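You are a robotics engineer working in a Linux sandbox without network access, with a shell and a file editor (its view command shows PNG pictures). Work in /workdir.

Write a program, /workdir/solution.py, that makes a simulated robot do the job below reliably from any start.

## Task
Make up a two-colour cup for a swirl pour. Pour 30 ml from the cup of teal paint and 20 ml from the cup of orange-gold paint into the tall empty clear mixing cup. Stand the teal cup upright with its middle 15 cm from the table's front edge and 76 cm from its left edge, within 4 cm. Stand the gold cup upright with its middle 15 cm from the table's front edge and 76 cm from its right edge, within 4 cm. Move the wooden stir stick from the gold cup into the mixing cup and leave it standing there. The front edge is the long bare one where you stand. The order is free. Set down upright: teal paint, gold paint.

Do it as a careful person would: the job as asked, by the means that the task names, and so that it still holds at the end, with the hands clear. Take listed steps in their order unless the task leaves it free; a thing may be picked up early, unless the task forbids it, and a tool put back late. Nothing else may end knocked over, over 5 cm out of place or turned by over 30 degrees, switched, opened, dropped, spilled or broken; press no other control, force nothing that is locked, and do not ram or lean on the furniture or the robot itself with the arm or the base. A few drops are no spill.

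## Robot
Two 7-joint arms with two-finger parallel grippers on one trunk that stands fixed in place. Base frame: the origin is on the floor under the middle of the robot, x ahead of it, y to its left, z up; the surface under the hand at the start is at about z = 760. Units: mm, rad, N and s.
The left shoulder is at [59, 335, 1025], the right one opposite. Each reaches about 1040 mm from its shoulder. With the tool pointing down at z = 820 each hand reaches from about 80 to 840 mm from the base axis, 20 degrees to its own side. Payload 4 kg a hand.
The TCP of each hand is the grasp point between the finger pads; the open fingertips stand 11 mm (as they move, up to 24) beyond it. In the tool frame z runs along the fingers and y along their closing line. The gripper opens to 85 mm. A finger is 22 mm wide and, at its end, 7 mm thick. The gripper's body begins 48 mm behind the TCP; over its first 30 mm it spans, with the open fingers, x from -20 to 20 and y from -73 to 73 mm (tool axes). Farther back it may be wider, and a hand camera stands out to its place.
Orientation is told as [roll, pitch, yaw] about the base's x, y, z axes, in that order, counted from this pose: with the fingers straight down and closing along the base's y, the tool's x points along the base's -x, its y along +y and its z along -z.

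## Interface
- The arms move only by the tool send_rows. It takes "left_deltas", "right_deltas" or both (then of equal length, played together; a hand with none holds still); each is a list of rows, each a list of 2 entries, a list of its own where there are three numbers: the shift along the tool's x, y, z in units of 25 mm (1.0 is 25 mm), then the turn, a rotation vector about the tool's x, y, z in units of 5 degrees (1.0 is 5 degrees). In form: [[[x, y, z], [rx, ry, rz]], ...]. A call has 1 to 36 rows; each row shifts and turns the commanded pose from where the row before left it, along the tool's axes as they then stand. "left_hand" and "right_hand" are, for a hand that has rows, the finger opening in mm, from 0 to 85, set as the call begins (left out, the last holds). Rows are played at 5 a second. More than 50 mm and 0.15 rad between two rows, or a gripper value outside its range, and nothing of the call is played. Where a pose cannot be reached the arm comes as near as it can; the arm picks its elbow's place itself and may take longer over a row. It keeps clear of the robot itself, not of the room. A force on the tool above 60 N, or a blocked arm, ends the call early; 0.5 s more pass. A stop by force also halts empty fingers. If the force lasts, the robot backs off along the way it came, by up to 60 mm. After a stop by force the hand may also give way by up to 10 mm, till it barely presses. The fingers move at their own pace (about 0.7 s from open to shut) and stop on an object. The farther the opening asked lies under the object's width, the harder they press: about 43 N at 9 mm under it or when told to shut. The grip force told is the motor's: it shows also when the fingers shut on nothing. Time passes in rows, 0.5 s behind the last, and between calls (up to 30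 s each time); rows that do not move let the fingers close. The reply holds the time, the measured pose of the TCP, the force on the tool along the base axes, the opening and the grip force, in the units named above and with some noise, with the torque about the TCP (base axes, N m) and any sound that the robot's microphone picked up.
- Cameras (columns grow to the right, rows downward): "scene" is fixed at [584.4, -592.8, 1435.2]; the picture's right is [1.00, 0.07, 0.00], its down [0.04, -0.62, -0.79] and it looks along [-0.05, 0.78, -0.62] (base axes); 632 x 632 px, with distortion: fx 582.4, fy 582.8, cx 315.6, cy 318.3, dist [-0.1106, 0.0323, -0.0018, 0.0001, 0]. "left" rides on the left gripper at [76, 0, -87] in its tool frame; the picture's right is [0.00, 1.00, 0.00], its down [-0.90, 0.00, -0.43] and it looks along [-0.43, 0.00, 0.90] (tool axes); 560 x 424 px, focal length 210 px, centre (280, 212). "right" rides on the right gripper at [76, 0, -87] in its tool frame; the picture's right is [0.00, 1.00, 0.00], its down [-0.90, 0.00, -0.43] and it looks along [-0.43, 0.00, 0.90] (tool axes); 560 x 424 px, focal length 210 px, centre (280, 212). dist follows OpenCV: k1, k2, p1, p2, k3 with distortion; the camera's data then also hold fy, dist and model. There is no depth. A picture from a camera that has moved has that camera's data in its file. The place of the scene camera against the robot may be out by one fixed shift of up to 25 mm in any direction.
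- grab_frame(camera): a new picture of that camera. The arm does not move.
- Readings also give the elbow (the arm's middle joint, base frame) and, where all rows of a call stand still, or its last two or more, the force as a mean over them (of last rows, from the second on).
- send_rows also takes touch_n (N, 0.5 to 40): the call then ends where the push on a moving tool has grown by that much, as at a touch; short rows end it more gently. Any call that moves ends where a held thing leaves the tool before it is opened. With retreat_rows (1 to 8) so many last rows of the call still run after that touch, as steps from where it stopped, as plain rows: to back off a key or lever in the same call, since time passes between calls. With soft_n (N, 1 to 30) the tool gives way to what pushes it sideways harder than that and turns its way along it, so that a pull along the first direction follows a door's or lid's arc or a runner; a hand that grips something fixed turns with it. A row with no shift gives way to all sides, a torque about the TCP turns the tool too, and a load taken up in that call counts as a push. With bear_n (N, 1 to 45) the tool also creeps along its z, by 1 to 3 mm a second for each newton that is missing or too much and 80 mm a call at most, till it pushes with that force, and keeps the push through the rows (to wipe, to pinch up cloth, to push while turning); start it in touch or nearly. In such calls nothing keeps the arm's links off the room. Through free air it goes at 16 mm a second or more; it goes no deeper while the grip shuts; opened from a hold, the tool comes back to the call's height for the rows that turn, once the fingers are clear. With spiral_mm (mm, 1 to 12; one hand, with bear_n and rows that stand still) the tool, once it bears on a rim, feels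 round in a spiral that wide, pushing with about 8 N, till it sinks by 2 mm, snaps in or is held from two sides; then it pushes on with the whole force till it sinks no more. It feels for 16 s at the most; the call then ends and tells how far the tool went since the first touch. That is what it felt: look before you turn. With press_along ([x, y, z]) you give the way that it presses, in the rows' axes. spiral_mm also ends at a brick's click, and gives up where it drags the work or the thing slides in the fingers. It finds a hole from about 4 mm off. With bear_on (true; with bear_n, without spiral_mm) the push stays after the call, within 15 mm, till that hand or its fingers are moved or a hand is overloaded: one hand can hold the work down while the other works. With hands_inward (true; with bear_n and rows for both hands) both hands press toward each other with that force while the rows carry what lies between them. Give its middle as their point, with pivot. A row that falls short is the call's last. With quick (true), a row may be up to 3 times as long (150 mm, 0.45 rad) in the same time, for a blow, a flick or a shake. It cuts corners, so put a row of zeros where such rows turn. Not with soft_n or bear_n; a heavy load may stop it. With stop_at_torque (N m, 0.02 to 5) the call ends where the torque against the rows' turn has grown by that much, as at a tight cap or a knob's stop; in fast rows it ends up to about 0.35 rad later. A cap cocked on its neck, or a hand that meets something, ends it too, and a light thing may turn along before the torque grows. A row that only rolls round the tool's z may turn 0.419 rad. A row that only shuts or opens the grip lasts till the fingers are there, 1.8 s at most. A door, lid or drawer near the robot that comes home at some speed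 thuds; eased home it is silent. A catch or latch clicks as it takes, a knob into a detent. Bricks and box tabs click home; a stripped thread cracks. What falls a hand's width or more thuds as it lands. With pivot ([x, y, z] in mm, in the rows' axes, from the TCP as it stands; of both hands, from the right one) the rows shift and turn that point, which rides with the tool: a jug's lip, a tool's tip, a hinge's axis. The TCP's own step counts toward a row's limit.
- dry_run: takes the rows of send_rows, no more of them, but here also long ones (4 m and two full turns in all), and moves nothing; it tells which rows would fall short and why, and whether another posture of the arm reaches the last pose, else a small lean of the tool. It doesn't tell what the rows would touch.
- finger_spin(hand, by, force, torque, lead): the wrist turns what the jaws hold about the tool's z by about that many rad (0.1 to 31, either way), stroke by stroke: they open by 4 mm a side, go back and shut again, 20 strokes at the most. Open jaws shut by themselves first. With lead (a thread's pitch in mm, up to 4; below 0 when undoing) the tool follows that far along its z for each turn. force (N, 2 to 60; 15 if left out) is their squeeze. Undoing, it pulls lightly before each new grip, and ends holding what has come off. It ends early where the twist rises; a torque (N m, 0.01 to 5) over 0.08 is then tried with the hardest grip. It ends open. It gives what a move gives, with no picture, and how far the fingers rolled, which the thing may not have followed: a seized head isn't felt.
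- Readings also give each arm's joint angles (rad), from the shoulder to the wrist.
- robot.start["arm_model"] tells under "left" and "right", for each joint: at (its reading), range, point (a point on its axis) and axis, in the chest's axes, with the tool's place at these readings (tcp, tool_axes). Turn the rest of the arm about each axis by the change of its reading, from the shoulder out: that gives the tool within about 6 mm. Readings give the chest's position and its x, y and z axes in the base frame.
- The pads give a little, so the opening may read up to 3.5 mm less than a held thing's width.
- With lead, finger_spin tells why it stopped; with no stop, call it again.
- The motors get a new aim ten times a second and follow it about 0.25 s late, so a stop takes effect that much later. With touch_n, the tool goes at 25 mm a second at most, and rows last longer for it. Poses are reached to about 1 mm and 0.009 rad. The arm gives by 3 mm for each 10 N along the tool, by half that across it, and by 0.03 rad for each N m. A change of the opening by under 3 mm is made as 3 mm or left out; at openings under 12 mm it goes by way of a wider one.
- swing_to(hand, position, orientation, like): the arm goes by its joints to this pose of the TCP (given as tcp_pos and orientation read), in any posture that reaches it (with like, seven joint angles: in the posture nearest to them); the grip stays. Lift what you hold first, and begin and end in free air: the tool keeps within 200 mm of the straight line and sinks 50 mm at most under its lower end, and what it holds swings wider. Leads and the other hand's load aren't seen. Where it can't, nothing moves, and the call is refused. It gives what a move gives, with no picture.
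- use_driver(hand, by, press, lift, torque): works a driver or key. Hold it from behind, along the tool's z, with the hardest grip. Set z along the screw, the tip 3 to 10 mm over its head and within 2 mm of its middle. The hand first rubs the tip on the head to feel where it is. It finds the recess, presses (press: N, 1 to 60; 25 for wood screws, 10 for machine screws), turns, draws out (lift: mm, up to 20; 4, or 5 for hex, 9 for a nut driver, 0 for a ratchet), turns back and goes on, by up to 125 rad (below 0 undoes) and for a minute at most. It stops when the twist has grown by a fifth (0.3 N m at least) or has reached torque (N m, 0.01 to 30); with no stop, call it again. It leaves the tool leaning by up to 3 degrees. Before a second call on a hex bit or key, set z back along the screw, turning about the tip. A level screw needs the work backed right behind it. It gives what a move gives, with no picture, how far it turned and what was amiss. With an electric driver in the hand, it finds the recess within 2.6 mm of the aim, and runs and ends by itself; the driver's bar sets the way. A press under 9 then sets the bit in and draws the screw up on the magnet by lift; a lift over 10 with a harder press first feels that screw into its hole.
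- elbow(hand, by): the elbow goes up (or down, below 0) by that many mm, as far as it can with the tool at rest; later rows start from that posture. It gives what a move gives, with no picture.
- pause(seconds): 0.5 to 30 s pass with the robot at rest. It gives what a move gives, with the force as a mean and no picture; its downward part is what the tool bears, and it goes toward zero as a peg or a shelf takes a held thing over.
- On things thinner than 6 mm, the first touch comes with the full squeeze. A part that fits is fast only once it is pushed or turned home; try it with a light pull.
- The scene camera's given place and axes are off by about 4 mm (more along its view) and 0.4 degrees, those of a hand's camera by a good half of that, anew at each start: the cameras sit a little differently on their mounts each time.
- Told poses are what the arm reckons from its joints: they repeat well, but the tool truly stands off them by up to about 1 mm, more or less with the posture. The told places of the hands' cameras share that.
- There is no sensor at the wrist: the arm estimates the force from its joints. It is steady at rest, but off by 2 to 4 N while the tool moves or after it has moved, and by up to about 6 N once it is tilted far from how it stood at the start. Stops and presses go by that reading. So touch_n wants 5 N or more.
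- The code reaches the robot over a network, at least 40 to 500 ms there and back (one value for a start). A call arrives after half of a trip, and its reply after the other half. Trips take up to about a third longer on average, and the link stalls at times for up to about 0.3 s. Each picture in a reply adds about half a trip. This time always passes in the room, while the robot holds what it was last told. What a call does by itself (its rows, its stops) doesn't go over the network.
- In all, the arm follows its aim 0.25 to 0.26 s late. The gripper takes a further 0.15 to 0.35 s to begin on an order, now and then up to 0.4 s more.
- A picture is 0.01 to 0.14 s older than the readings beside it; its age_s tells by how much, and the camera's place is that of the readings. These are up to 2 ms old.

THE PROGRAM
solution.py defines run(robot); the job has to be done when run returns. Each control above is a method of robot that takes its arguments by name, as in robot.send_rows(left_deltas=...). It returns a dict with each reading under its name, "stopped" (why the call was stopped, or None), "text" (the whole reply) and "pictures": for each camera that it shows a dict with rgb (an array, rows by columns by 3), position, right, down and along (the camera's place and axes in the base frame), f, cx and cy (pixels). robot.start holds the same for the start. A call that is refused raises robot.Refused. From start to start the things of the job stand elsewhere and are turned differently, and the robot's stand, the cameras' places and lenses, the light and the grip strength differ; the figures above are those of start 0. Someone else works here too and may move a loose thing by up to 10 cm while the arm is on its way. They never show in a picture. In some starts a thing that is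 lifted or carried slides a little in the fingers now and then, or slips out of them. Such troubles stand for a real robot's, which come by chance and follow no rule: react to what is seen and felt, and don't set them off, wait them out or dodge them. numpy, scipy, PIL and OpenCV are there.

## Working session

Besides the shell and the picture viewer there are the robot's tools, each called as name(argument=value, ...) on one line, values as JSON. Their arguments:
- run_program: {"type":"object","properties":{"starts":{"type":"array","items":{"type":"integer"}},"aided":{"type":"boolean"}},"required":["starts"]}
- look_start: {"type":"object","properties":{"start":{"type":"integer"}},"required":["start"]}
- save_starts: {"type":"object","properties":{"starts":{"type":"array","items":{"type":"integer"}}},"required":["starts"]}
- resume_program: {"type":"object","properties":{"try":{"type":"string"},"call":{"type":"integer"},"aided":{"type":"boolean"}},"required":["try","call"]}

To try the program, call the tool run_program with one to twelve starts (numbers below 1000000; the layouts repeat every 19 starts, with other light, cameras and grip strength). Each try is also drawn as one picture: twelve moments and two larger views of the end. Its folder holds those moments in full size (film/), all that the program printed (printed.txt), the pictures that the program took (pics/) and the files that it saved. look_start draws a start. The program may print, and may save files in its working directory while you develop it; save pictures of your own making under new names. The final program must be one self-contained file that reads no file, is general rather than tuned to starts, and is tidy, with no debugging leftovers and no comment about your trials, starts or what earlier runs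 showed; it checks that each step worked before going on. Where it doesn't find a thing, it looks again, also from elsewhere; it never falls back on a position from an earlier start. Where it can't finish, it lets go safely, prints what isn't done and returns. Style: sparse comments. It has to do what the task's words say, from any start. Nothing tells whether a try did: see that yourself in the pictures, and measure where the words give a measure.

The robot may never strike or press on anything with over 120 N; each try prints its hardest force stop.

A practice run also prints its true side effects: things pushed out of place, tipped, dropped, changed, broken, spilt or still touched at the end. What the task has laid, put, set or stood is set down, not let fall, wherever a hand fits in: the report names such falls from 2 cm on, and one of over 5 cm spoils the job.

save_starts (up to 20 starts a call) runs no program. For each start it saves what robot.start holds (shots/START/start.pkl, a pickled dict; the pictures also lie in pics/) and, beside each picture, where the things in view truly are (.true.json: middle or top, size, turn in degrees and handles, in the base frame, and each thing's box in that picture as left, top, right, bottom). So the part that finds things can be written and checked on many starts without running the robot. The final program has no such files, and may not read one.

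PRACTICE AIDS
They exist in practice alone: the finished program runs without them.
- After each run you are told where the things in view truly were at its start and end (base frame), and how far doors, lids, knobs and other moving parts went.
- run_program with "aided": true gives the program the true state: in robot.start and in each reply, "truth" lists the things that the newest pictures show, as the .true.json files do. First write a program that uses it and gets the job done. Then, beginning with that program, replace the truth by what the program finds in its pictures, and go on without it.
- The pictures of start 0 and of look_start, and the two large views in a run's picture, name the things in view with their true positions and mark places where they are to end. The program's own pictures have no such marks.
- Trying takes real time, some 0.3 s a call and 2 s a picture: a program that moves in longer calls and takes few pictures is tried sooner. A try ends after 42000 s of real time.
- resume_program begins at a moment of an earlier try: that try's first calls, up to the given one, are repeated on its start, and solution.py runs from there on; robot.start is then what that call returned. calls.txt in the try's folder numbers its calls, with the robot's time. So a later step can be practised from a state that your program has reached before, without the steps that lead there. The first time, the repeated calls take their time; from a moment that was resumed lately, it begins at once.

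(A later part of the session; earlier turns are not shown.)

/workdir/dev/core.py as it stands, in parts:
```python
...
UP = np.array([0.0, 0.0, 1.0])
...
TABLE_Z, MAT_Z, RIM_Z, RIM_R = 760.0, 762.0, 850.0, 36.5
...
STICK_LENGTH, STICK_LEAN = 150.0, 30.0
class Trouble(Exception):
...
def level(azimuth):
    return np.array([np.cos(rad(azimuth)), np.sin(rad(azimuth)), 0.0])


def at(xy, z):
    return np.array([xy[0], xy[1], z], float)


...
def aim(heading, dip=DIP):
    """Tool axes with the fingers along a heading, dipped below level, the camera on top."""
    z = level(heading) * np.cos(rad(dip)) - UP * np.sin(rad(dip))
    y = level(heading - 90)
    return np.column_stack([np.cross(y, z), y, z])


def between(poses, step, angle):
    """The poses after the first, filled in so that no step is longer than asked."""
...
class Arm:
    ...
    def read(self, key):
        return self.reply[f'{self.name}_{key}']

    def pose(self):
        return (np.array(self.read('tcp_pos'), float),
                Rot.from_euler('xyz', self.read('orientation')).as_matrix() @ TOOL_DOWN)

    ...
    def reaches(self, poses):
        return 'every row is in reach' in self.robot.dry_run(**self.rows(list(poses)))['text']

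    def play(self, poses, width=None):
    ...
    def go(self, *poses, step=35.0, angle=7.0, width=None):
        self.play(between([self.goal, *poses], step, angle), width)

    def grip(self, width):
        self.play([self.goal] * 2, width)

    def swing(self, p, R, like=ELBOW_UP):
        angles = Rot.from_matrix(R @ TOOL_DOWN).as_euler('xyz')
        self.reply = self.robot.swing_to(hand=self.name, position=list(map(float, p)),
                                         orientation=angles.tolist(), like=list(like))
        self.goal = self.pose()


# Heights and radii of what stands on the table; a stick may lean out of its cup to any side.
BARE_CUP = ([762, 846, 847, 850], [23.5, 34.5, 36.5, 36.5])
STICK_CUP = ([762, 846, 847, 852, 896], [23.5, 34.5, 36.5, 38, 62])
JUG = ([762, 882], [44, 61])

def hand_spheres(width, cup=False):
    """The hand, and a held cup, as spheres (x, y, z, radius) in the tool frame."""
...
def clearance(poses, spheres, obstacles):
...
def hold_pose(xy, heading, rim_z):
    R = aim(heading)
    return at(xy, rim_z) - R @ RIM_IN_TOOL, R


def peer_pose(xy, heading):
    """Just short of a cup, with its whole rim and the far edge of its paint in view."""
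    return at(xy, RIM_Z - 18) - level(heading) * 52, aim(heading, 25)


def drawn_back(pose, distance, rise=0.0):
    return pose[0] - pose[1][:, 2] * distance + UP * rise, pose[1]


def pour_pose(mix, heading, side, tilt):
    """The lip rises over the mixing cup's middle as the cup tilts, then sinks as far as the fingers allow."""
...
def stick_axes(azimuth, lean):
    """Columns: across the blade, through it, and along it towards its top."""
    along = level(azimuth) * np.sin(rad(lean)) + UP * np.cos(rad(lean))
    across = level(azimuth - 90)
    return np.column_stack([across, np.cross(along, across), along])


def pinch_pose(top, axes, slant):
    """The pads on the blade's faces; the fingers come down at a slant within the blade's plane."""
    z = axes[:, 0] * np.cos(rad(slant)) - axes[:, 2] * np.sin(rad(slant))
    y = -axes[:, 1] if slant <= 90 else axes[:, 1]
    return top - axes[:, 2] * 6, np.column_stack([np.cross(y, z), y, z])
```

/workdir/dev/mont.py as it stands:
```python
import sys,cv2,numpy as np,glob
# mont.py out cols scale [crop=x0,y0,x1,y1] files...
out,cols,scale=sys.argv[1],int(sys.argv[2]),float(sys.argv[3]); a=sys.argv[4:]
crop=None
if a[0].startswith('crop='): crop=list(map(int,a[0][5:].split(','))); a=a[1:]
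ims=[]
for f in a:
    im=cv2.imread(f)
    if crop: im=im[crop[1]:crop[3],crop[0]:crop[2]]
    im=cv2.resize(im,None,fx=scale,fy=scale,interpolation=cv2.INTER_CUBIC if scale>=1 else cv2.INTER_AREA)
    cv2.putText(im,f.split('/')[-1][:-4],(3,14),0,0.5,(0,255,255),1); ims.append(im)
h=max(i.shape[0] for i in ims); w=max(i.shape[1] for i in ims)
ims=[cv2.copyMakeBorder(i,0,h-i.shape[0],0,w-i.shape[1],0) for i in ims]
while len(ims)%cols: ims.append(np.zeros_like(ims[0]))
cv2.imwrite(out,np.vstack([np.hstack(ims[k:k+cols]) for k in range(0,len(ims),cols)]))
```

```bash
cd /workdir && cat > dev/cal.py <<'E'

class Job:
    def __init__(self, robot):
        self.robot = robot
        self.left, self.right = Arm(robot, 'left'), Arm(robot, 'right')
        self.T = {t['name']: t for t in robot.start['truth']}
        tab = self.T['bare table front']['top']
        self.front, self.middle = tab[0] - 127, tab[1]
        self.goals = {'teal': np.array([self.front + 150, self.middle + 150]), 'gold': np.array([self.front + 150, self.middle - 150])}
        self.cups = {}
        self.held = ()
        self.rng = np.random.default_rng(int(robot.start['pictures']['scene']['rgb'].sum()))
        self.n = 0
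        self.log = []

    def look(self, cam, tag):
        r = self.robot.grab_frame(camera=cam)
        for x in r['truth']:
            o = self.T.get(x['name'], x)
            if x.get('centre') and np.abs(np.subtract(o['centre'], x['centre'])).max() > 2.5 and not x['name'].startswith(self.held) and 'riser' not in x['name']:
                print('MOVED', tag, x['name'], o['centre'], x['centre'])
            self.T[x['name']] = x
        self.cups = {k.split()[0].replace('empty', 'mix'): np.array(t['centre'][:2]) for k, t in self.T.items() if k.endswith(('paint cup', 'mixing cup'))}
        self.log.append(dict(cam=cam, tag=tag, position=list(map(float, r['pictures'][cam]['position'])), truth={k: t for k, t in self.T.items() if 'cup' in k or 'stick' in k}, clock=max(self.left.reply['clock'], self.right.reply['clock'])))
        import json; json.dump(self.log, open('log.json', 'w'))

    def obstacles(self, *without):
        out = [(xy, BARE_CUP if name == 'mix' else STICK_CUP) for name, xy in self.cups.items() if name not in without]
        return out + [(np.array([self.front + 493, self.middle - 252]), JUG)]

    def workable(self, arm, poses, spheres, obstacles, gap):
        path = between([arm.goal, *poses], 20, 8)
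        shoulder = np.array([59, 335 * arm.side, 1025])
        stretch = [np.linalg.norm(p - R[:, 2] * 310 - shoulder) for p, R in path]
        return 255 < min(stretch) and max(stretch) < 725 and clearance(path, spheres, obstacles) >= gap and arm.reaches(poses)

    def rest_pose(self, arm):
        return np.array([560, self.middle + 300 * arm.side, 1010]), aim(-35 * arm.side, 25)

    def stick_hand(self, foot, azimuth, lean):
        axes = stick_axes(azimuth, lean)
        return pinch_pose(foot + axes[:, 2] * STICK_LENGTH, axes, self.slant)

    def draw_stick(self, colour):
        arm = self.left
        arm.go((at(self.cups[colour] + [-130, 60], 985), aim(-22, 20)), width=24)
        self.look('left', colour + ' stick far'); self.look('right', colour + ' stick far')
        def measure():
            st = self.T[colour + ' stir stick']; d = np.array(st['centre'][:2]) - self.cups[colour]
            az = st['yaw'] + 90
            if level(az)[:2] @ d < 0: az += 180
            axes = stick_axes(az, st['tilt'])
            return np.array(st['centre']) + axes[:, 2] * 75, axes, az
        top, axes, az = measure()
        self.slant = 50
        pinch = pinch_pose(top, axes, self.slant)
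        arm.go(drawn_back(pinch, 60), step=28)
        self.look('left', colour + ' stick near')
        top, axes, az = measure()
        pinch = pinch_pose(top, axes, self.slant)
        arm.go(drawn_back(pinch, 60), pinch, step=12)
        self.look('left', colour + ' stick at')
        arm.grip(0)
        self.held = (colour + ' stir',)
        p, R = pinch
        arm.go((p + UP * 135, R), step=15)
        self.look('left', colour + ' stick up'); self.look('right', colour + ' stick up')
        arm.go((p + [-120, 0, 135], R), self.stick_hand(np.array([self.front + 300, self.middle + 360, 900]), 60, 26), step=30)
        print(colour, 'stick', arm.read('width'), arm.read('gripper_force'))

    def stand_stick(self, colour, into):
        arm = self.left
        xy = self.cups[into]
        for az in (50, 30, 70, 10, 90):
            foot = at(xy, 765) - level(az) * 11
            over = self.stick_hand(foot + UP * 135, az, 24)
            if self.workable(arm, [over, self.stick_hand(foot, az, 24)], hand_spheres(2), self.obstacles(into), 5): break
        else: raise Trouble('no way to stand the stick')
        arm.go(over, step=30)
        self.look('left', colour + ' stick over'); self.look('right', colour + ' stick over')
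        st = self.T[colour + ' stir stick']
        print(colour, 'over', az, np.round(np.array(st['centre']) - (foot + UP * 135 + stick_axes(az, 24)[:, 2] * 75)), st['tilt'])
        arm.go(self.stick_hand(foot + UP * 20, az, 24), step=15)
        arm.go(self.stick_hand(foot + UP * 1, az, 24), step=5)
        arm.grip(30)
        arm.go(drawn_back(arm.goal, 60), step=12)
        self.look('left', colour + ' stick in'); self.look('right', colour + ' stick in')
        self.held = ()
        arm.go(drawn_back(arm.goal, 0, 70), self.rest_pose(arm), width=85)

    def pinch_cup(self):
        arm = self.right
        out = []
        for width in (60, 59, 58, 57.3):
            arm.grip(64.5)
            try: arm.grip(width)
            except Trouble: out.append('!')
            out.append(f"{width}:{arm.read('width')}/{arm.read('gripper_force')}")
            if arm.read('gripper_force') > 2.2: break
        self.grips.append(' '.join(out))

    def take(self, colour, heading, z=RIM_Z):
        arm = self.right
        hold = hold_pose(self.cups[colour], heading, z)
        arm.go(drawn_back(hold, 45), hold, step=12, width=70)
        self.pinch_cup()
        self.held += (colour + ' paint',)

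    def put(self, colour, xy, heading, z, tag):
        arm = self.right
        self.look('right', colour + ' carried')
        c = self.T[colour + ' paint cup']; p, R = arm.pose()
        self.hands.append((np.round(R.T @ (np.array(c['centre']) - p)).astype(int).tolist(), c['tilt'], arm.read('gripper_force')))
        hold = hold_pose(xy, heading, z)
        arm.go(hold, step=4); arm.grip(80)
        p, R = peer_pose(xy, heading)
        arm.go(drawn_back(hold, 45), (p + UP * (z - RIM_Z), R), step=15)
        self.look('right', colour + tag)
        self.held = self.held[:1]

    def weigh(self, colour):
        arm = self.right
        sc = np.array([self.front + 392, self.middle - 488])
        arm.go(hold_pose(self.goals[colour], 70, 860), step=5)
        via = [hold_pose([self.front + 200, self.middle - 200], 70, 865), hold_pose(sc - [130, 0], 50, 882), hold_pose(sc, 40, 880)]
        arm.go(*via, step=28, angle=6)
        self.put(colour, sc, 40, 868, ' on scale')
        here = arm.goal
        arm.go((at(sc + [-130, -60], 900), aim(25, 45)), step=30)
        self.look('right', colour + ' display')
        arm.go(here, step=30)
        self.take(colour, 40, 868)
        arm.go(via[2], step=6)
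        arm.go(via[1], via[0], step=28, angle=6)
        if colour == 'teal': arm.go(hold_pose(self.goals[colour], 70, 860), step=28)

    def pour(self, colour, tilt):
        arm = self.right
        mix, here = self.cups['mix'], arm.goal[0]
        stances = sorted(((h, s) for h in range(0, 100, 10) for s in (-1, 1)),
                         key=lambda c: np.linalg.norm(pour_pose(mix, *c, 0)[0] - here) + 1.5 * abs(c[0] - 45))
        for heading, side in stances:
            P = lambda ts: [pour_pose(mix, heading, side, t) for t in ts]
            if self.workable(arm, P([0]), hand_spheres(60, True), self.obstacles(colour), 10) and self.workable(arm, P([0, 25, 50, 85, 50, 25, 0]), hand_spheres(60, True), self.obstacles(colour, 'mix'), 10): break
        else: raise Trouble('no stance')
        arm.go(*P([0]), step=25, angle=5)
        self.look('right', colour + ' ready')
        arm.play(P(np.arange(4, 49, 4)))
        arm.play(P(list(np.linspace(48, tilt, 11)[1:]) + [tilt] * 20 + list(np.linspace(tilt, 48, 7)[1:])))
        self.look('right', colour + ' poured')
        t48 = self.T[colour + ' paint cup']['tilt']
        arm.play(P([48] * 3 + list(np.arange(44, -1, -4))))
        print('POUR', colour, tilt, 'stance', heading, side, 't48', t48)
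        self.to_goal(colour)

    def to_goal(self, colour):
        arm = self.right
        p = arm.goal
        for via in ([], [(p[0] - p[1][:, 2] * [90, 90, 0], p[1])], [hold_pose([self.front + 220, p[0][1]], 60, 858)]):
            if self.workable(arm, via + [hold_pose(self.goals[colour], 70, 858)], hand_spheres(60, True), self.obstacles(colour), 8): break
        else: raise Trouble('no way to the goal')
        arm.go(*via, hold_pose(self.goals[colour], 70, 858), step=25, angle=5)
        self.put(colour, self.goals[colour], 70, 848, ' at goal')

    def run(self):
        for arm in (self.left, self.right):
            arm.swing([480, 560 * arm.side, 1060], aim(55 * arm.side, 25))
            self.look(arm.name, 'corner')
            arm.go(self.rest_pose(arm), step=45, angle=8)
        for cam in ('left', 'right', 'scene'): self.look(cam, 'survey')
        arm = self.right
        for colour in ('teal', 'gold'):
            self.grips, self.hands = [], []
            self.draw_stick(colour)
            xy = self.cups[colour]
            heading = max(range(-10, 40, 2), key=lambda h: min(16, clearance([drawn_back(hold_pose(xy, h, RIM_Z), d) for d in (0, 15, 30, 50)], hand_spheres(70), self.obstacles(colour))) + 0.03 * h)
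            arm.go(drawn_back(peer_pose(xy, heading), 40, 120), width=70)
            self.look('right', colour + ' high')
            arm.go(peer_pose(self.cups[colour], heading), step=20)
            self.look('right', colour + ' peer')
            xy = self.cups[colour]
            self.take(colour, heading)
            arm.go(hold_pose(xy, heading, 858), hold_pose(xy - level(heading)[:2] * 95, heading, 858), step=15)
            self.to_goal(colour)
            tilt = float(self.rng.choice([67, 69, 71] if colour == 'teal' else [69, 71, 73]))
            for k in range(2):
                self.take(colour, 70, 848)
                self.weigh(colour)
                self.pour(colour, tilt)
                tilt += float(self.rng.choice([0, 1, 2, 3]))
            self.take(colour, 70, 848)
            self.weigh(colour)
            self.to_goal(colour)
            print(self.grips, self.hands)
            arm.go(drawn_back(arm.goal, 80, 90), step=25)
            if colour == 'teal': arm.go((at(self.goals[colour] + [0, -210], 950), aim(85, 5)))
            else: arm.go((at(self.cups['mix'] + [-120, -190], 960), aim(60, 5)))
            self.stand_stick(colour, 'teal' if colour == 'teal' else 'mix')
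            arm.go(drawn_back(arm.goal, 0, 50), self.rest_pose(arm), width=85)
        for cam in ('left', 'right', 'scene'): self.look(cam, 'end')


def run(robot):
    try: Job(robot).run()
    except Trouble as e:
        import traceback; print(traceback.format_exc()[-700:])
E
cat dev/core.py dev/cal.py > solution.py; python3 -c "import solution"
```

```text
(no output)
```

run_program(starts=[5,14,15,116,217,318], aided=true)

```text
start 5: the program ran to its end; ended at 115 s after 67 calls; force stops 0; side effects: cup teal is still touched; stick teal is still touched; picture: runs/011_start5/film.png
truly, at the start (base frame, mm): teal paint cup middle [721.0, 104.0, 806.0], turned -90.0 degrees; empty mixing cup middle [557.0, -46.0, 806.0], turned 179.0 degrees; bare table front top [367.0, -50.0, 760.0], turned -90.0 degrees; gold paint cup middle [733.0, -180.0, 806.0], turned -90.0 degrees; gold stir stick middle [731.0, -161.0, 831.0], turned -173.0 degrees; small riser cup middle [620.0, 670.0, 788.0], turned -90.0 degrees; small riser cup middle [620.0, 500.0, 788.0], turned -90.0 degrees; blank canvas middle [705.0, 585.0, 819.0], turned -90.0 degrees; drip tray middle [705.0, 585.0, 773.0], turned -90.0 degrees; small riser cup middle [790.0, 670.0, 788.0], turned -90.0 degrees
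truly, at the end (base frame, mm): teal paint cup middle [393.0, 104.0, 804.0], turned -28.0 degrees; empty mixing cup middle [557.0, -46.0, 806.0], turned 179.0 degrees; bare table front top [367.0, -50.0, 760.0], turned -90.0 degrees; gold paint cup middle [733.0, -180.0, 806.0], turned -90.0 degrees; gold stir stick middle [731.0, -161.0, 831.0], turned -173.0 degrees; teal stir stick middle [555.0, 340.0, 968.0], turned 150.0 degrees; small riser cup middle [620.0, 500.0, 788.0], turned -90.0 degrees; copper stir stick middle [716.0, 223.0, 830.0], turned -169.0 degrees; copper paint cup middle [719.0, 205.0, 806.0], turned -90.0 degrees; blank canvas middle [705.0, 585.0, 819.0], turned -90.0 degrees; violet paint cup middle [726.0, 6.0, 806.0], turned -90.0 degrees; small riser cup middle [790.0, 500.0, 788.0], turned -90.0 degrees; violet stir stick middle [732.0, 23.0, 830.0], turned 161.0 degrees; drip tray middle [705.0, 585.0, 773.0], turned -90.0 degrees; berry stir stick middle [723.0, -69.0, 831.0], turned -171.0 degrees; berry paint cup middle [726.0, -89.0, 806.0], turned -90.0 degrees
truly, parts that move: kitchen scale tare button slides from 0 (shut) to 2 (open) mm: -0 at the start, -0 to -0 on the way, -0 at the end; spinner switch turns from -12 (shut) to 12 (open) degrees: -12 at the start, -12 to -12 on the way, -12 at the end; spinner plate turns from 0 (shut) to 360 (open) degrees: -0 at the start, -0 to -0 on the way, -0 at the end; teal bottle lid turns from 0 (shut) to 150 (open) degrees: 0 at the start, 0 to 0 on the way, 0 at the end
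teal stick 1.7 22.5
POUR teal 69.0 stance 40 -1 t48 50

    self.put(colour, self.goals[colour], 70, 848, ' at goal')
    ~~~~~~~~^^^^^^^^^^^^^^^^^^^^^^^^^^^^^^^^^^^^^^^^^^^^^^^^^
  File "solution.py", line 282, in put
    arm.go(hold, step=4); arm.grip(80)
    ~~~~~~^^^^^^^^^^^^^^
  File "solution.py", line 88, in go
    self.play(between([self.goal, *poses], step, angle), width)
    ~~~~~~~~~^^^^^^^^^^^^^^^^^^^^^^^^^^^^^^^^^^^^^^^^^^^^^^^^^^
  File "solution.py", line 85, in play
    raise Trouble(f"the {self.name} hand did not get where it was sent: {self.reply['stopped']}")
<run_path>.Trouble: the right hand did not get where it was sent: stopped in row 3 (right hand): the held thing left the tool; the commanded pose is now the measured one

start 14: the program ran to its end; ended at 122 s after 67 calls; force stops 0; side effects: cup teal is still touched; stick teal is still touched; picture: runs/011_start14/film.png
truly, at the start (base frame, mm): teal paint cup middle [821.0, 154.0, 806.0], turned -90.0 degrees; empty mixing cup middle [698.0, -17.0, 806.0], turned 134.0 degrees; bare table front top [467.0, 0.0, 760.0], turned -90.0 degrees; gold paint cup middle [834.0, -130.0, 806.0], turned -90.0 degrees; gold stir stick middle [831.0, -111.0, 831.0], turned -173.0 degrees; cup pour top [698.0, -17.0, 766.0], turned 134.0 degrees
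truly, at the end (base frame, mm): teal paint cup middle [495.0, 156.0, 804.0], turned -29.0 degrees; empty mixing cup middle [698.0, -17.0, 806.0], turned 134.0 degrees; gold paint cup middle [834.0, -130.0, 806.0], turned -90.0 degrees; gold stir stick middle [831.0, -111.0, 831.0], turned -173.0 degrees; cup pour top [698.0, -17.0, 766.0], turned 134.0 degrees; teal stir stick middle [655.0, 391.0, 968.0], turned 150.0 degrees; small riser cup middle [720.0, 550.0, 788.0], turned -90.0 degrees; copper stir stick middle [816.0, 273.0, 830.0], turned -168.0 degrees; copper paint cup middle [819.0, 255.0, 806.0], turned -90.0 degrees; blank canvas middle [805.0, 635.0, 819.0], turned -90.0 degrees; violet paint cup middle [826.0, 56.0, 806.0], turned -90.0 degrees; violet stir stick middle [832.0, 73.0, 830.0], turned 161.0 degrees; small riser cup middle [890.0, 550.0, 788.0], turned -90.0 degrees; drip tray middle [805.0, 635.0, 773.0], turned -90.0 degrees; berry stir stick middle [823.0, -19.0, 831.0], turned -171.0 degrees; berry paint cup middle [826.0, -39.0, 806.0], turned -90.0 degrees
truly, parts that move: kitchen scale tare button slides from 0 (shut) to 2 (open) mm: -0 at the start, -0 to -0 on the way, -0 at the end; spinner switch turns from -12 (shut) to 12 (open) degrees: -12 at the start, -12 to -12 on the way, -12 at the end; spinner plate turns from 0 (shut) to 360 (open) degrees: -0 at the start, -0 to -0 on the way, -0 at the end; teal bottle lid turns from 0 (shut) to 150 (open) degrees: 0 at the start, 0 to 0 on the way, 0 at the end
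teal stick 1.6 32.8
POUR teal 67.0 stance 40 -1 t48 47

    self.put(colour, self.goals[colour], 70, 848, ' at goal')
    ~~~~~~~~^^^^^^^^^^^^^^^^^^^^^^^^^^^^^^^^^^^^^^^^^^^^^^^^^
  File "solution.py", line 282, in put
    arm.go(hold, step=4); arm.grip(80)
    ~~~~~~^^^^^^^^^^^^^^
  File "solution.py", line 88, in go
    self.play(between([self.goal, *poses], step, angle), width)
    ~~~~~~~~~^^^^^^^^^^^^^^^^^^^^^^^^^^^^^^^^^^^^^^^^^^^^^^^^^^
  File "solution.py", line 85, in play
    raise Trouble(f"the {self.name} hand did not get where it was sent: {self.reply['stopped']}")
<run_path>.Trouble: the right hand did not get where it was sent: stopped in row 3 (right hand): the held thing left the tool; the commanded pose is now the measured one

start 15: the program ran to its end; ended at 96 s after 47 calls; force stops 0; side effects: cup teal is still touched; stick teal is still touched; picture: runs/011_start15/film.png
truly, at the start (base frame, mm): teal paint cup middle [721.0, 104.0, 806.0], turned -90.0 degrees; empty mixing cup middle [559.0, -40.0, 806.0], turned -154.0 degrees; bare table front top [367.0, -50.0, 760.0], turned -90.0 degrees; gold paint cup middle [733.0, -180.0, 806.0], turned -90.0 degrees; gold stir stick middle [731.0, -161.0, 831.0], turned -173.0 degrees; cup pour top [559.0, -40.0, 766.0], turned -154.0 degrees
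truly, at the end (base frame, mm): teal paint cup middle [634.0, -535.0, 827.0], turned -59.0 degrees; empty mixing cup middle [559.0, -40.0, 806.0], turned -154.0 degrees; bare table front top [367.0, -50.0, 760.0], turned -90.0 degrees; gold paint cup middle [733.0, -180.0, 806.0], turned -90.0 degrees; gold stir stick middle [731.0, -161.0, 831.0], turned -173.0 degrees; cup pour top [559.0, -40.0, 766.0], turned -154.0 degrees; kitchen scale middle [625.0, -550.0, 771.0], turned -90.0 degrees; teal stir stick middle [556.0, 339.0, 968.0], turned 150.0 degrees; measuring jug middle [747.0, -315.0, 822.0], turned 133.0 degrees; white stir stick middle [723.0, -298.0, 825.0], turned -103.0 degrees; spinner plate middle [665.0, -810.0, 819.0], turned to -0.0 degrees (shut 0.0, open 360.0); paint spinner middle [665.0, -810.0, 815.0], turned -90.0 degrees; small riser cup middle [620.0, 500.0, 788.0], turned -90.0 degrees; copper stir stick middle [716.0, 223.0, 830.0], turned -169.0 degrees; copper paint cup middle [719.0, 205.0, 806.0], turned -90.0 degrees; blank canvas middle [705.0, 585.0, 819.0], turned -90.0 degrees
truly, parts that move: kitchen scale tare button slides from 0 (shut) to 2 (open) mm: -0 at the start, -0 to -0 on the way, -0 at the end; spinner switch turns from -12 (shut) to 12 (open) degrees: -12 at the start, -12 to -12 on the way, -12 at the end; spinner plate turns from 0 (shut) to 360 (open) degrees: -0 at the start, -0 to -0 on the way, -0 at the end; teal bottle lid turns from 0 (shut) to 150 (open) degrees: 0 at the start, 0 to 0 on the way, 0 at the end
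teal stick 1.6 27.5
lution.py", line 294, in weigh
    self.put(colour, sc, 40, 868, ' on scale')
    ~~~~~~~~^^^^^^^^^^^^^^^^^^^^^^^^^^^^^^^^^^
  File "solution.py", line 282, in put
    arm.go(hold, step=4); arm.grip(80)
    ~~~~~~^^^^^^^^^^^^^^
  File "solution.py", line 88, in go
    self.play(between([self.goal, *poses], step, angle), width)
    ~~~~~~~~~^^^^^^^^^^^^^^^^^^^^^^^^^^^^^^^^^^^^^^^^^^^^^^^^^^
  File "solution.py", line 85, in play
    raise Trouble(f"the {self.name} hand did not get where it was sent: {self.reply['stopped']}")
<run_path>.Trouble: the right hand did not get where it was sent: stopped in row 3 (right hand): the held thing left the tool; the commanded pose is now the measured one

start 116: the program ran to its end; ended at 114 s after 70 calls; force stops 0; side effects: cup teal is still touched; stick teal is still touched; picture: runs/011_start116/film.png
truly, at the start (base frame, mm): teal paint cup middle [721.0, 104.0, 806.0], turned -90.0 degrees; empty mixing cup middle [551.0, -65.0, 806.0], turned 175.0 degrees; bare table front top [367.0, -50.0, 760.0], turned -90.0 degrees; gold paint cup middle [733.0, -180.0, 806.0], turned -90.0 degrees; gold stir stick middle [731.0, -161.0, 831.0], turned -173.0 degrees; cup pour top [551.0, -65.0, 766.0], turned 175.0 degrees
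truly, at the end (base frame, mm): teal paint cup middle [389.0, 101.0, 804.0], turned -22.0 degrees; empty mixing cup middle [551.0, -65.0, 806.0], turned 175.0 degrees; bare table front top [367.0, -50.0, 760.0], turned -90.0 degrees; gold paint cup middle [733.0, -180.0, 806.0], turned -90.0 degrees; gold stir stick middle [731.0, -161.0, 831.0], turned -173.0 degrees; teal stir stick middle [557.0, 338.0, 968.0], turned 150.0 degrees; small riser cup middle [620.0, 500.0, 788.0], turned -90.0 degrees; copper stir stick middle [716.0, 223.0, 830.0], turned -168.0 degrees; copper paint cup middle [719.0, 205.0, 806.0], turned -90.0 degrees; blank canvas middle [705.0, 585.0, 819.0], turned -90.0 degrees; violet paint cup middle [726.0, 6.0, 806.0], turned -90.0 degrees; small riser cup middle [790.0, 500.0, 788.0], turned -90.0 degrees; violet stir stick middle [732.0, 23.0, 830.0], turned 161.0 degrees; drip tray middle [705.0, 585.0, 773.0], turned -90.0 degrees; berry stir stick middle [723.0, -69.0, 831.0], turned -171.0 degrees; berry paint cup middle [726.0, -89.0, 806.0], turned -90.0 degrees
truly, parts that move: kitchen scale tare button slides from 0 (shut) to 2 (open) mm: -0 at the start, -0 to -0 on the way, -0 at the end; spinner switch turns from -12 (shut) to 12 (open) degrees: -12 at the start, -12 to -12 on the way, -12 at the end; spinner plate turns from 0 (shut) to 360 (open) degrees: -0 at the start, -0 to -0 on the way, -0 at the end; teal bottle lid turns from 0 (shut) to 150 (open) degrees: 0 at the start, 0 to 0 on the way, 0 at the end
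teal stick 1.5 33.8
POUR teal 69.0 stance 30 -1 t48 49

    self.put(colour, self.goals[colour], 70, 848, ' at goal')
    ~~~~~~~~^^^^^^^^^^^^^^^^^^^^^^^^^^^^^^^^^^^^^^^^^^^^^^^^^
  File "solution.py", line 282, in put
    arm.go(hold, step=4); arm.grip(80)
    ~~~~~~^^^^^^^^^^^^^^
  File "solution.py", line 88, in go
    self.play(between([self.goal, *poses], step, angle), width)
    ~~~~~~~~~^^^^^^^^^^^^^^^^^^^^^^^^^^^^^^^^^^^^^^^^^^^^^^^^^^
  File "solution.py", line 85, in play
    raise Trouble(f"the {self.name} hand did not get where it was sent: {self.reply['stopped']}")
<run_path>.Trouble: the right hand did not get where it was sent: stopped in row 3 (right hand): the held thing left the tool; the commanded pose is now the measured one

start 217: the program ran to its end; ended at 135 s after 85 calls; force stops 0; side effects: cup teal is still touched; stick teal is still touched; picture: runs/011_start217/film.png
truly, at the start (base frame, mm): teal paint cup middle [771.0, 154.0, 806.0], turned -90.0 degrees; empty mixing cup middle [614.0, 17.0, 806.0], turned 97.0 degrees; bare table front top [417.0, 0.0, 760.0], turned -90.0 degrees; gold paint cup middle [784.0, -130.0, 806.0], turned -90.0 degrees; gold stir stick middle [781.0, -111.0, 831.0], turned -173.0 degrees; cup pour top [614.0, 17.0, 766.0], turned 97.0 degrees; teal stir stick middle [773.0, 174.0, 831.0], turned 176.0 degrees; copper stir stick middle [766.0, 274.0, 831.0], turned -169.0 degrees
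truly, at the end (base frame, mm): teal paint cup middle [440.0, 150.0, 804.0], turned -28.0 degrees; empty mixing cup middle [614.0, 17.0, 806.0], turned 97.0 degrees; bare table front top [417.0, 0.0, 760.0], turned -90.0 degrees; gold paint cup middle [784.0, -130.0, 806.0], turned -90.0 degrees; gold stir stick middle [781.0, -111.0, 831.0], turned -173.0 degrees; teal stir stick middle [605.0, 392.0, 969.0], turned 151.0 degrees; small riser cup middle [670.0, 550.0, 788.0], turned -90.0 degrees; copper stir stick middle [766.0, 273.0, 830.0], turned -169.0 degrees; copper paint cup middle [769.0, 255.0, 806.0], turned -90.0 degrees; blank canvas middle [755.0, 635.0, 819.0], turned -90.0 degrees; violet paint cup middle [776.0, 56.0, 806.0], turned -90.0 degrees; small riser cup middle [840.0, 550.0, 788.0], turned -90.0 degrees; violet stir stick middle [782.0, 73.0, 830.0], turned 161.0 degrees; drip tray middle [755.0, 635.0, 773.0], turned -90.0 degrees; berry stir stick middle [773.0, -19.0, 831.0], turned -171.0 degrees; berry paint cup middle [776.0, -39.0, 806.0], turned -90.0 degrees
truly, parts that move: kitchen scale tare button slides from 0 (shut) to 2 (open) mm: -0 at the start, -0 to -0 on the way, -0 at the end; spinner switch turns from -12 (shut) to 12 (open) degrees: -12 at the start, -12 to -12 on the way, -12 at the end; spinner plate turns from 0 (shut) to 360 (open) degrees: -0 at the start, -0 to -0 on the way, -0 at the end; teal bottle lid turns from 0 (shut) to 150 (open) degrees: 0 at the start, 0 to 0 on the way, 0 at the end
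teal stick 1.6 26.0
POUR teal 67.0 stance 40 -1 t48 47

    self.put(colour, self.goals[colour], 70, 848, ' at goal')
    ~~~~~~~~^^^^^^^^^^^^^^^^^^^^^^^^^^^^^^^^^^^^^^^^^^^^^^^^^
  File "solution.py", line 282, in put
    arm.go(hold, step=4); arm.grip(80)
    ~~~~~~^^^^^^^^^^^^^^
  File "solution.py", line 88, in go
    self.play(between([self.goal, *poses], step, angle), width)
    ~~~~~~~~~^^^^^^^^^^^^^^^^^^^^^^^^^^^^^^^^^^^^^^^^^^^^^^^^^^
  File "solution.py", line 85, in play
    raise Trouble(f"the {self.name} hand did not get where it was sent: {self.reply['stopped']}")
<run_path>.Trouble: the right hand did not get where it was sent: stopped in row 3 (right hand): the held thing left the tool; the commanded pose is now the measured one

start 318: the program ran to its end; ended at 63 s after 29 calls; force stops 0; side effects: cup teal broken; cup teal is still touched; stick teal is still touched; picture: runs/011_start318/film.png
truly, at the start (base frame, mm): teal paint cup middle [821.0, 154.0, 806.0], turned -90.0 degrees; empty mixing cup middle [698.0, -17.0, 806.0], turned 134.0 degrees; bare table front top [467.0, 0.0, 760.0], turned -90.0 degrees; gold paint cup middle [834.0, -130.0, 806.0], turned -90.0 degrees; gold stir stick middle [831.0, -111.0, 831.0], turned -173.0 degrees; cup pour top [698.0, -17.0, 766.0], turned 134.0 degrees
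truly, at the end (base frame, mm): teal paint cup middle [822.0, 154.0, 806.0], turned -91.0 degrees; empty mixing cup middle [698.0, -17.0, 806.0], turned 134.0 degrees; bare table front top [467.0, 0.0, 760.0], turned -90.0 degrees; gold paint cup middle [834.0, -130.0, 806.0], turned -90.0 degrees; gold stir stick middle [831.0, -111.0, 831.0], turned -173.0 degrees; cup pour top [698.0, -17.0, 766.0], turned 134.0 degrees; teal stir stick middle [656.0, 390.0, 968.0], turned 150.0 degrees; violet stir stick middle [832.0, 73.0, 830.0], turned 161.0 degrees; violet paint cup middle [826.0, 56.0, 806.0], turned -90.0 degrees; copper paint cup middle [819.0, 255.0, 806.0], turned -90.0 degrees; copper stir stick middle [816.0, 273.0, 830.0], turned -169.0 degrees; teal paint bottle middle [954.0, 160.0, 778.0], turned -88.0 degrees; violet paint bottle middle [942.0, 57.0, 778.0], turned -86.0 degrees; berry stir stick middle [823.0, -19.0, 831.0], turned -171.0 degrees; teal bottle cap middle [997.0, 162.0, 778.0], turned -88.0 degrees; copper paint jar middle [942.0, 8.0, 787.0], turned -88.0 degrees
truly, parts that move: kitchen scale tare button slides from 0 (shut) to 2 (open) mm: -0 at the start, -0 to -0 on the way, -0 at the end; spinner switch turns from -12 (shut) to 12 (open) degrees: -12 at the start, -12 to -12 on the way, -12 at the end; spinner plate turns from 0 (shut) to 360 (open) degrees: -0 at the start, -0 to -0 on the way, -0 at the end; teal bottle lid turns from 0 (shut) to 150 (open) degrees: 0 at the start, 0 to 0 on the way, 0 at the end
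teal stick 1.5 28.6
", line 350, in run
    arm.go(hold_pose(xy, heading, 858), hold_pose(xy - level(heading)[:2] * 95, heading, 858), step=15)
    ~~~~~~^^^^^^^^^^^^^^^^^^^^^^^^^^^^^^^^^^^^^^^^^^^^^^^^^^^^^^^^^^^^^^^^^^^^^^^^^^^^^^^^^^^^^^^^^^^^^
  File "solution.py", line 88, in go
    self.play(between([self.goal, *poses], step, angle), width)
    ~~~~~~~~~^^^^^^^^^^^^^^^^^^^^^^^^^^^^^^^^^^^^^^^^^^^^^^^^^^
  File "solution.py", line 85, in play
    raise Trouble(f"the {self.name} hand did not get where it was sent: {self.reply['stopped']}")
<run_path>.Trouble: the right hand did not get where it was sent: stopped in row 1 (right hand): the held thing left the tool; the commanded pose is now the measured one
```

```bash
cd /workdir; tail -14 runs/011_start318/calls.txt | tr '\n' ';'; cat > dev/e8.py <<'E'

def run(robot):
    A = Arm(robot, 'right')
    def show(tag):
        r = robot.grab_frame(camera='right')
        c = [t for t in r['truth'] if t['name'] == 'teal paint cup'][0]
        p, R = A.pose()
        print(tag, A.reply['clock'], A.read('width'), A.read('gripper_force'), np.round(R.T @ (np.array(c['centre']) - p)), c['centre'], c['size'], c['tilt'], c['yaw'], A.read('contact_force'), [l for l in A.reply['text'].split('\n') if 'sound' in l or 'stopp' in l or 'heard' in l])
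    show('now')
    for w in (64.5, 60, 60, 64.5, 59, 59, 64.5, 58, 58, 64.5, 57.3, 57.3):
        try: A.grip(w)
        except Trouble as e: pass
        show(w)
E
cat dev/core.py dev/e8.py > solution.py
```

```text
16 38.4 s grab_frame;17 40.3 s send_rows;18 43.0 s send_rows;19 43.4 s grab_frame;20 44.0 s grab_frame;21 47.4 s send_rows;22 51.9 s send_rows;23 52.3 s grab_frame;24 55.7 s send_rows;25 56.2 s grab_frame;26 58.5 s send_rows;27 60.2 s send_rows;28 61.7 s send_rows;29 62.8 s send_rows;
```

resume_program(try="011_start318", call=26, aided=true)

```text
start 318: the program ran to its end; ended at 87 s after 25 calls; force stops 0; side effects: cup teal is still touched; stick teal is still touched; picture: runs/012_start318/film.png
truly, at the start (base frame, mm): teal paint cup middle [821.0, 154.0, 806.0], turned -90.0 degrees; empty mixing cup middle [698.0, -17.0, 806.0], turned 134.0 degrees; bare table front top [467.0, 0.0, 760.0], turned -90.0 degrees; gold paint cup middle [834.0, -130.0, 806.0], turned -90.0 degrees; gold stir stick middle [831.0, -111.0, 831.0], turned -173.0 degrees; cup pour top [698.0, -17.0, 766.0], turned 134.0 degrees
truly, at the end (base frame, mm): teal paint cup middle [822.0, 154.0, 806.0], turned -91.0 degrees; empty mixing cup middle [698.0, -17.0, 806.0], turned 134.0 degrees; bare table front top [467.0, 0.0, 760.0], turned -90.0 degrees; gold paint cup middle [834.0, -130.0, 806.0], turned -90.0 degrees; gold stir stick middle [831.0, -111.0, 831.0], turned -173.0 degrees; cup pour top [698.0, -17.0, 766.0], turned 134.0 degrees; teal stir stick middle [656.0, 390.0, 968.0], turned 150.0 degrees; violet stir stick middle [832.0, 73.0, 830.0], turned 161.0 degrees; violet paint cup middle [826.0, 56.0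, 806.0], turned -90.0 degrees; copper paint cup middle [819.0, 255.0, 806.0], turned -90.0 degrees; copper stir stick middle [816.0, 273.0, 830.0], turned -169.0 degrees; teal paint bottle middle [954.0, 160.0, 778.0], turned -88.0 degrees; violet paint bottle middle [942.0, 57.0, 778.0], turned -86.0 degrees; berry stir stick middle [823.0, -19.0, 831.0], turned -171.0 degrees; teal bottle cap middle [997.0, 162.0, 778.0], turned -88.0 degrees; copper paint jar middle [942.0, 8.0, 787.0], turned -88.0 degrees
truly, parts that move: kitchen scale tare button slides from 0 (shut) to 2 (open) mm: -0 at the start, -0 to -0 on the way, -0 at the end; spinner switch turns from -12 (shut) to 12 (open) degrees: -12 at the start, -12 to -12 on the way, -12 at the end; spinner plate turns from 0 (shut) to 360 (open) degrees: -0 at the start, -0 to -0 on the way, -0 at the end; teal bottle lid turns from 0 (shut) to 150 (open) degrees: 0 at the start, 0 to 0 on the way, 0 at the end
now 58.5 70.0 0.0 [-0. -0.  5.] [821.0, 155.0, 806.0] [73.0, 73.0, 88.0] 0 -90.0 [-1.1, 1.0, 3.2] []
64.5 60.8 65.2 0.1 [-1. -0.  5.] [821.0, 155.0, 806.0] [73.0, 73.0, 88.0] 0 -90.0 [-1.3, 0.7, 3.0] []
60 63.8 62.5 7.6 [-0. -0.  7.] [822.0, 155.0, 806.0] [73.0, 73.0, 88.0] 0 -90.0 [-1.0, 0.9, 2.9] ['stopped in row 2 (right hand): the held thing left the tool; the commanded pose is now the measured one']
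60 65.7 61.5 4.2 [-0. -0.  7.] [822.0, 155.0, 806.0] [73.0, 73.0, 88.0] 0 -90.0 [-1.2, 0.9, 3.2] []
64.5 67.7 64.5 0.1 [-0. -0.  7.] [822.0, 155.0, 806.0] [73.0, 73.0, 88.0] 0 -90.0 [-0.8, 0.9, 2.9] []
59 71.1 60.0 1.2 [0. 0. 6.] [822.0, 154.0, 806.0] [73.0, 73.0, 88.0] 0 -91.0 [0.0, 1.2, 3.0] ['stopped in row 2 (right hand): the held thing left the tool; the commanded pose is now the measured one']
59 73.0 60.0 2.3 [0. 0. 6.] [822.0, 154.0, 806.0] [73.0, 73.0, 88.0] 0 -91.0 [-0.3, 1.4, 3.3] []
64.5 75.3 64.8 0.2 [0. 0. 6.] [822.0, 154.0, 806.0] [73.0, 73.0, 88.0] 0 -91.0 [-0.2, 1.0, 3.4] []
58 77.7 59.2 4.5 [0. 0. 7.] [822.0, 154.0, 806.0] [73.0, 73.0, 88.0] 0 -91.0 [-0.3, 1.2, 3.7] []
58 79.6 59.2 4.2 [0. 0. 7.] [822.0, 154.0, 806.0] [73.0, 73.0, 88.0] 0 -91.0 [-0.3, 1.4, 3.9] []
64.5 81.8 65.2 0.2 [0. 0. 7.] [822.0, 154.0, 806.0] [73.0, 73.0, 88.0] 0 -91.0 [-0.1, 1.2, 3.2] []
57.3 84.1 59.2 5.4 [-0.  0.  7.] [822.0, 154.0, 806.0] [73.0, 73.0, 88.0] 0 -91.0 [-0.3, 1.1, 3.5] []
57.3 86.1 59.2 5.3 [-0.  0.  7.] [822.0, 154.0, 806.0] [73.0, 73.0, 88.0] 0 -91.0 [-0.2, 1.2, 4.0] []
```

```bash
cd /workdir && P=runs/012_start318/pics; F=($(ls $P/*right.png)); echo ${#F[@]}; python3 dev/mont.py dev/a.png 4 1.25 crop=150,110,410,350 ${F[-13]} ${F[-11]} ${F[-10]} ${F[-9]} ${F[-7]} ${F[-6]} ${F[-3]} ${F[-1]}; cp runs/011_start318/film/11*.png dev/b.png
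```

```text
13
```

View /workdir/dev/a.png

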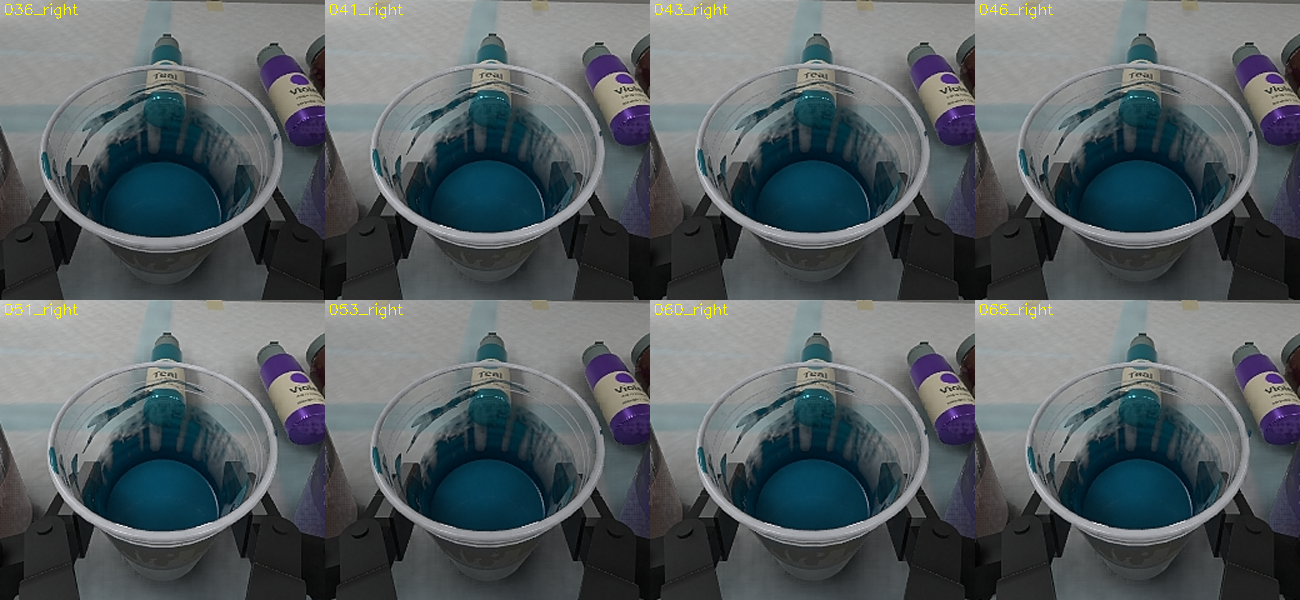

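```bash
cd /workdir && python3 - <<'E'
s=open('dev/core.py').read()
s=s.replace('''    def grip(self, width):
        self.play([self.goal] * 2, width)
''','''    def grip(self, width):
        """Sets the fingers; a light touch may come and go while they close, which is no fault."""
        for _ in range(3):
            try:
                return self.play([self.goal] * 2, width)
            except Trouble:
                self.flags = getattr(self, 'flags', 0) + 1

    def settle(self):
        """Counts the next move from where the hand really is."""
        self.reply = self.robot.pause(seconds=0.5)
        self.drift = np.round(self.pose()[0] - self.goal[0], 1)
        self.goal = self.pose()
''')
open('dev/core.py','w').write(s)
s=open('dev/cal.py').read()
a=s.index('    def pinch_cup'); b=s.index('    def take')
s=s[:a]+'''    def pinch_cup(self):
        arm = self.right
        out = []
        arm.flags = 0
        width = self.width + 2
        while width > 56.5:
            arm.grip(width + 4)
            arm.grip(width)
            out.append(f"{arm.read('width')}/{arm.read('gripper_force')}")
            if arm.read('gripper_force') > 1.8: break
            width -= 1
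        self.width = width
        self.grips.append(f"{width}:{' '.join(out[-2:])}{'!' * arm.flags}")

'''+s[b:]
s=s.replace("arm.go(drawn_back(hold, 45), hold, step=12, width=70)","arm.settle(); self.drifts.append(float(np.abs(arm.drift).max()))\n        arm.go(drawn_back(hold, 45), hold, step=12, width=70)")
s=s.replace("arm.go(hold, step=4); arm.grip(80)","""arm.settle()
        try: arm.go(hold, step=3)
        except Trouble: self.hands.append('down')
        arm.grip(80)""")
s=s.replace("self.grips, self.hands = [], []","self.grips, self.hands, self.drifts, self.width = [], [], [], 61.5")
s=s.replace("print(self.grips, self.hands)","print(*self.grips, sep=' | '); print(*self.hands); print(self.drifts)")
s=s.replace("        arm.play(P(np.arange(4, 49, 4)))","        arm.settle()\n        arm.play(P(np.arange(0, 49, 4)))")
s=s.replace("        arm.go(drawn_back(pinch, 60), pinch, step=12)","        arm.settle()\n        arm.go(drawn_back(pinch, 60), pinch, step=12)")
s=s.replace("        arm.go(self.stick_hand(foot + UP * 20, az, 24), step=15)","        arm.settle()\n        arm.go(over, self.stick_hand(foot + UP * 20, az, 24), step=15)")
s=s.replace("self.hands.append((np.round(R.T @ (np.array(c['centre']) - p)).astype(int).tolist(), c['tilt'], arm.read('gripper_force')))","self.hands.append(f\"{np.round(R.T @ (np.array(c['centre']) - p)).astype(int)}t{c['tilt']}f{arm.read('gripper_force')}\")")
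s=s.replace("""    try: Job(robot).run()
""","""    job = Job(robot)
    try: job.run()
""").replace("print(traceback.format_exc()[-700:])","print(traceback.format_exc()[-600:], job.grips, job.hands)")
open('dev/cal.py','w').write(s)
E
cat dev/core.py dev/cal.py > solution.py; python3 -c "import solution"
```

```text
(no output)
```

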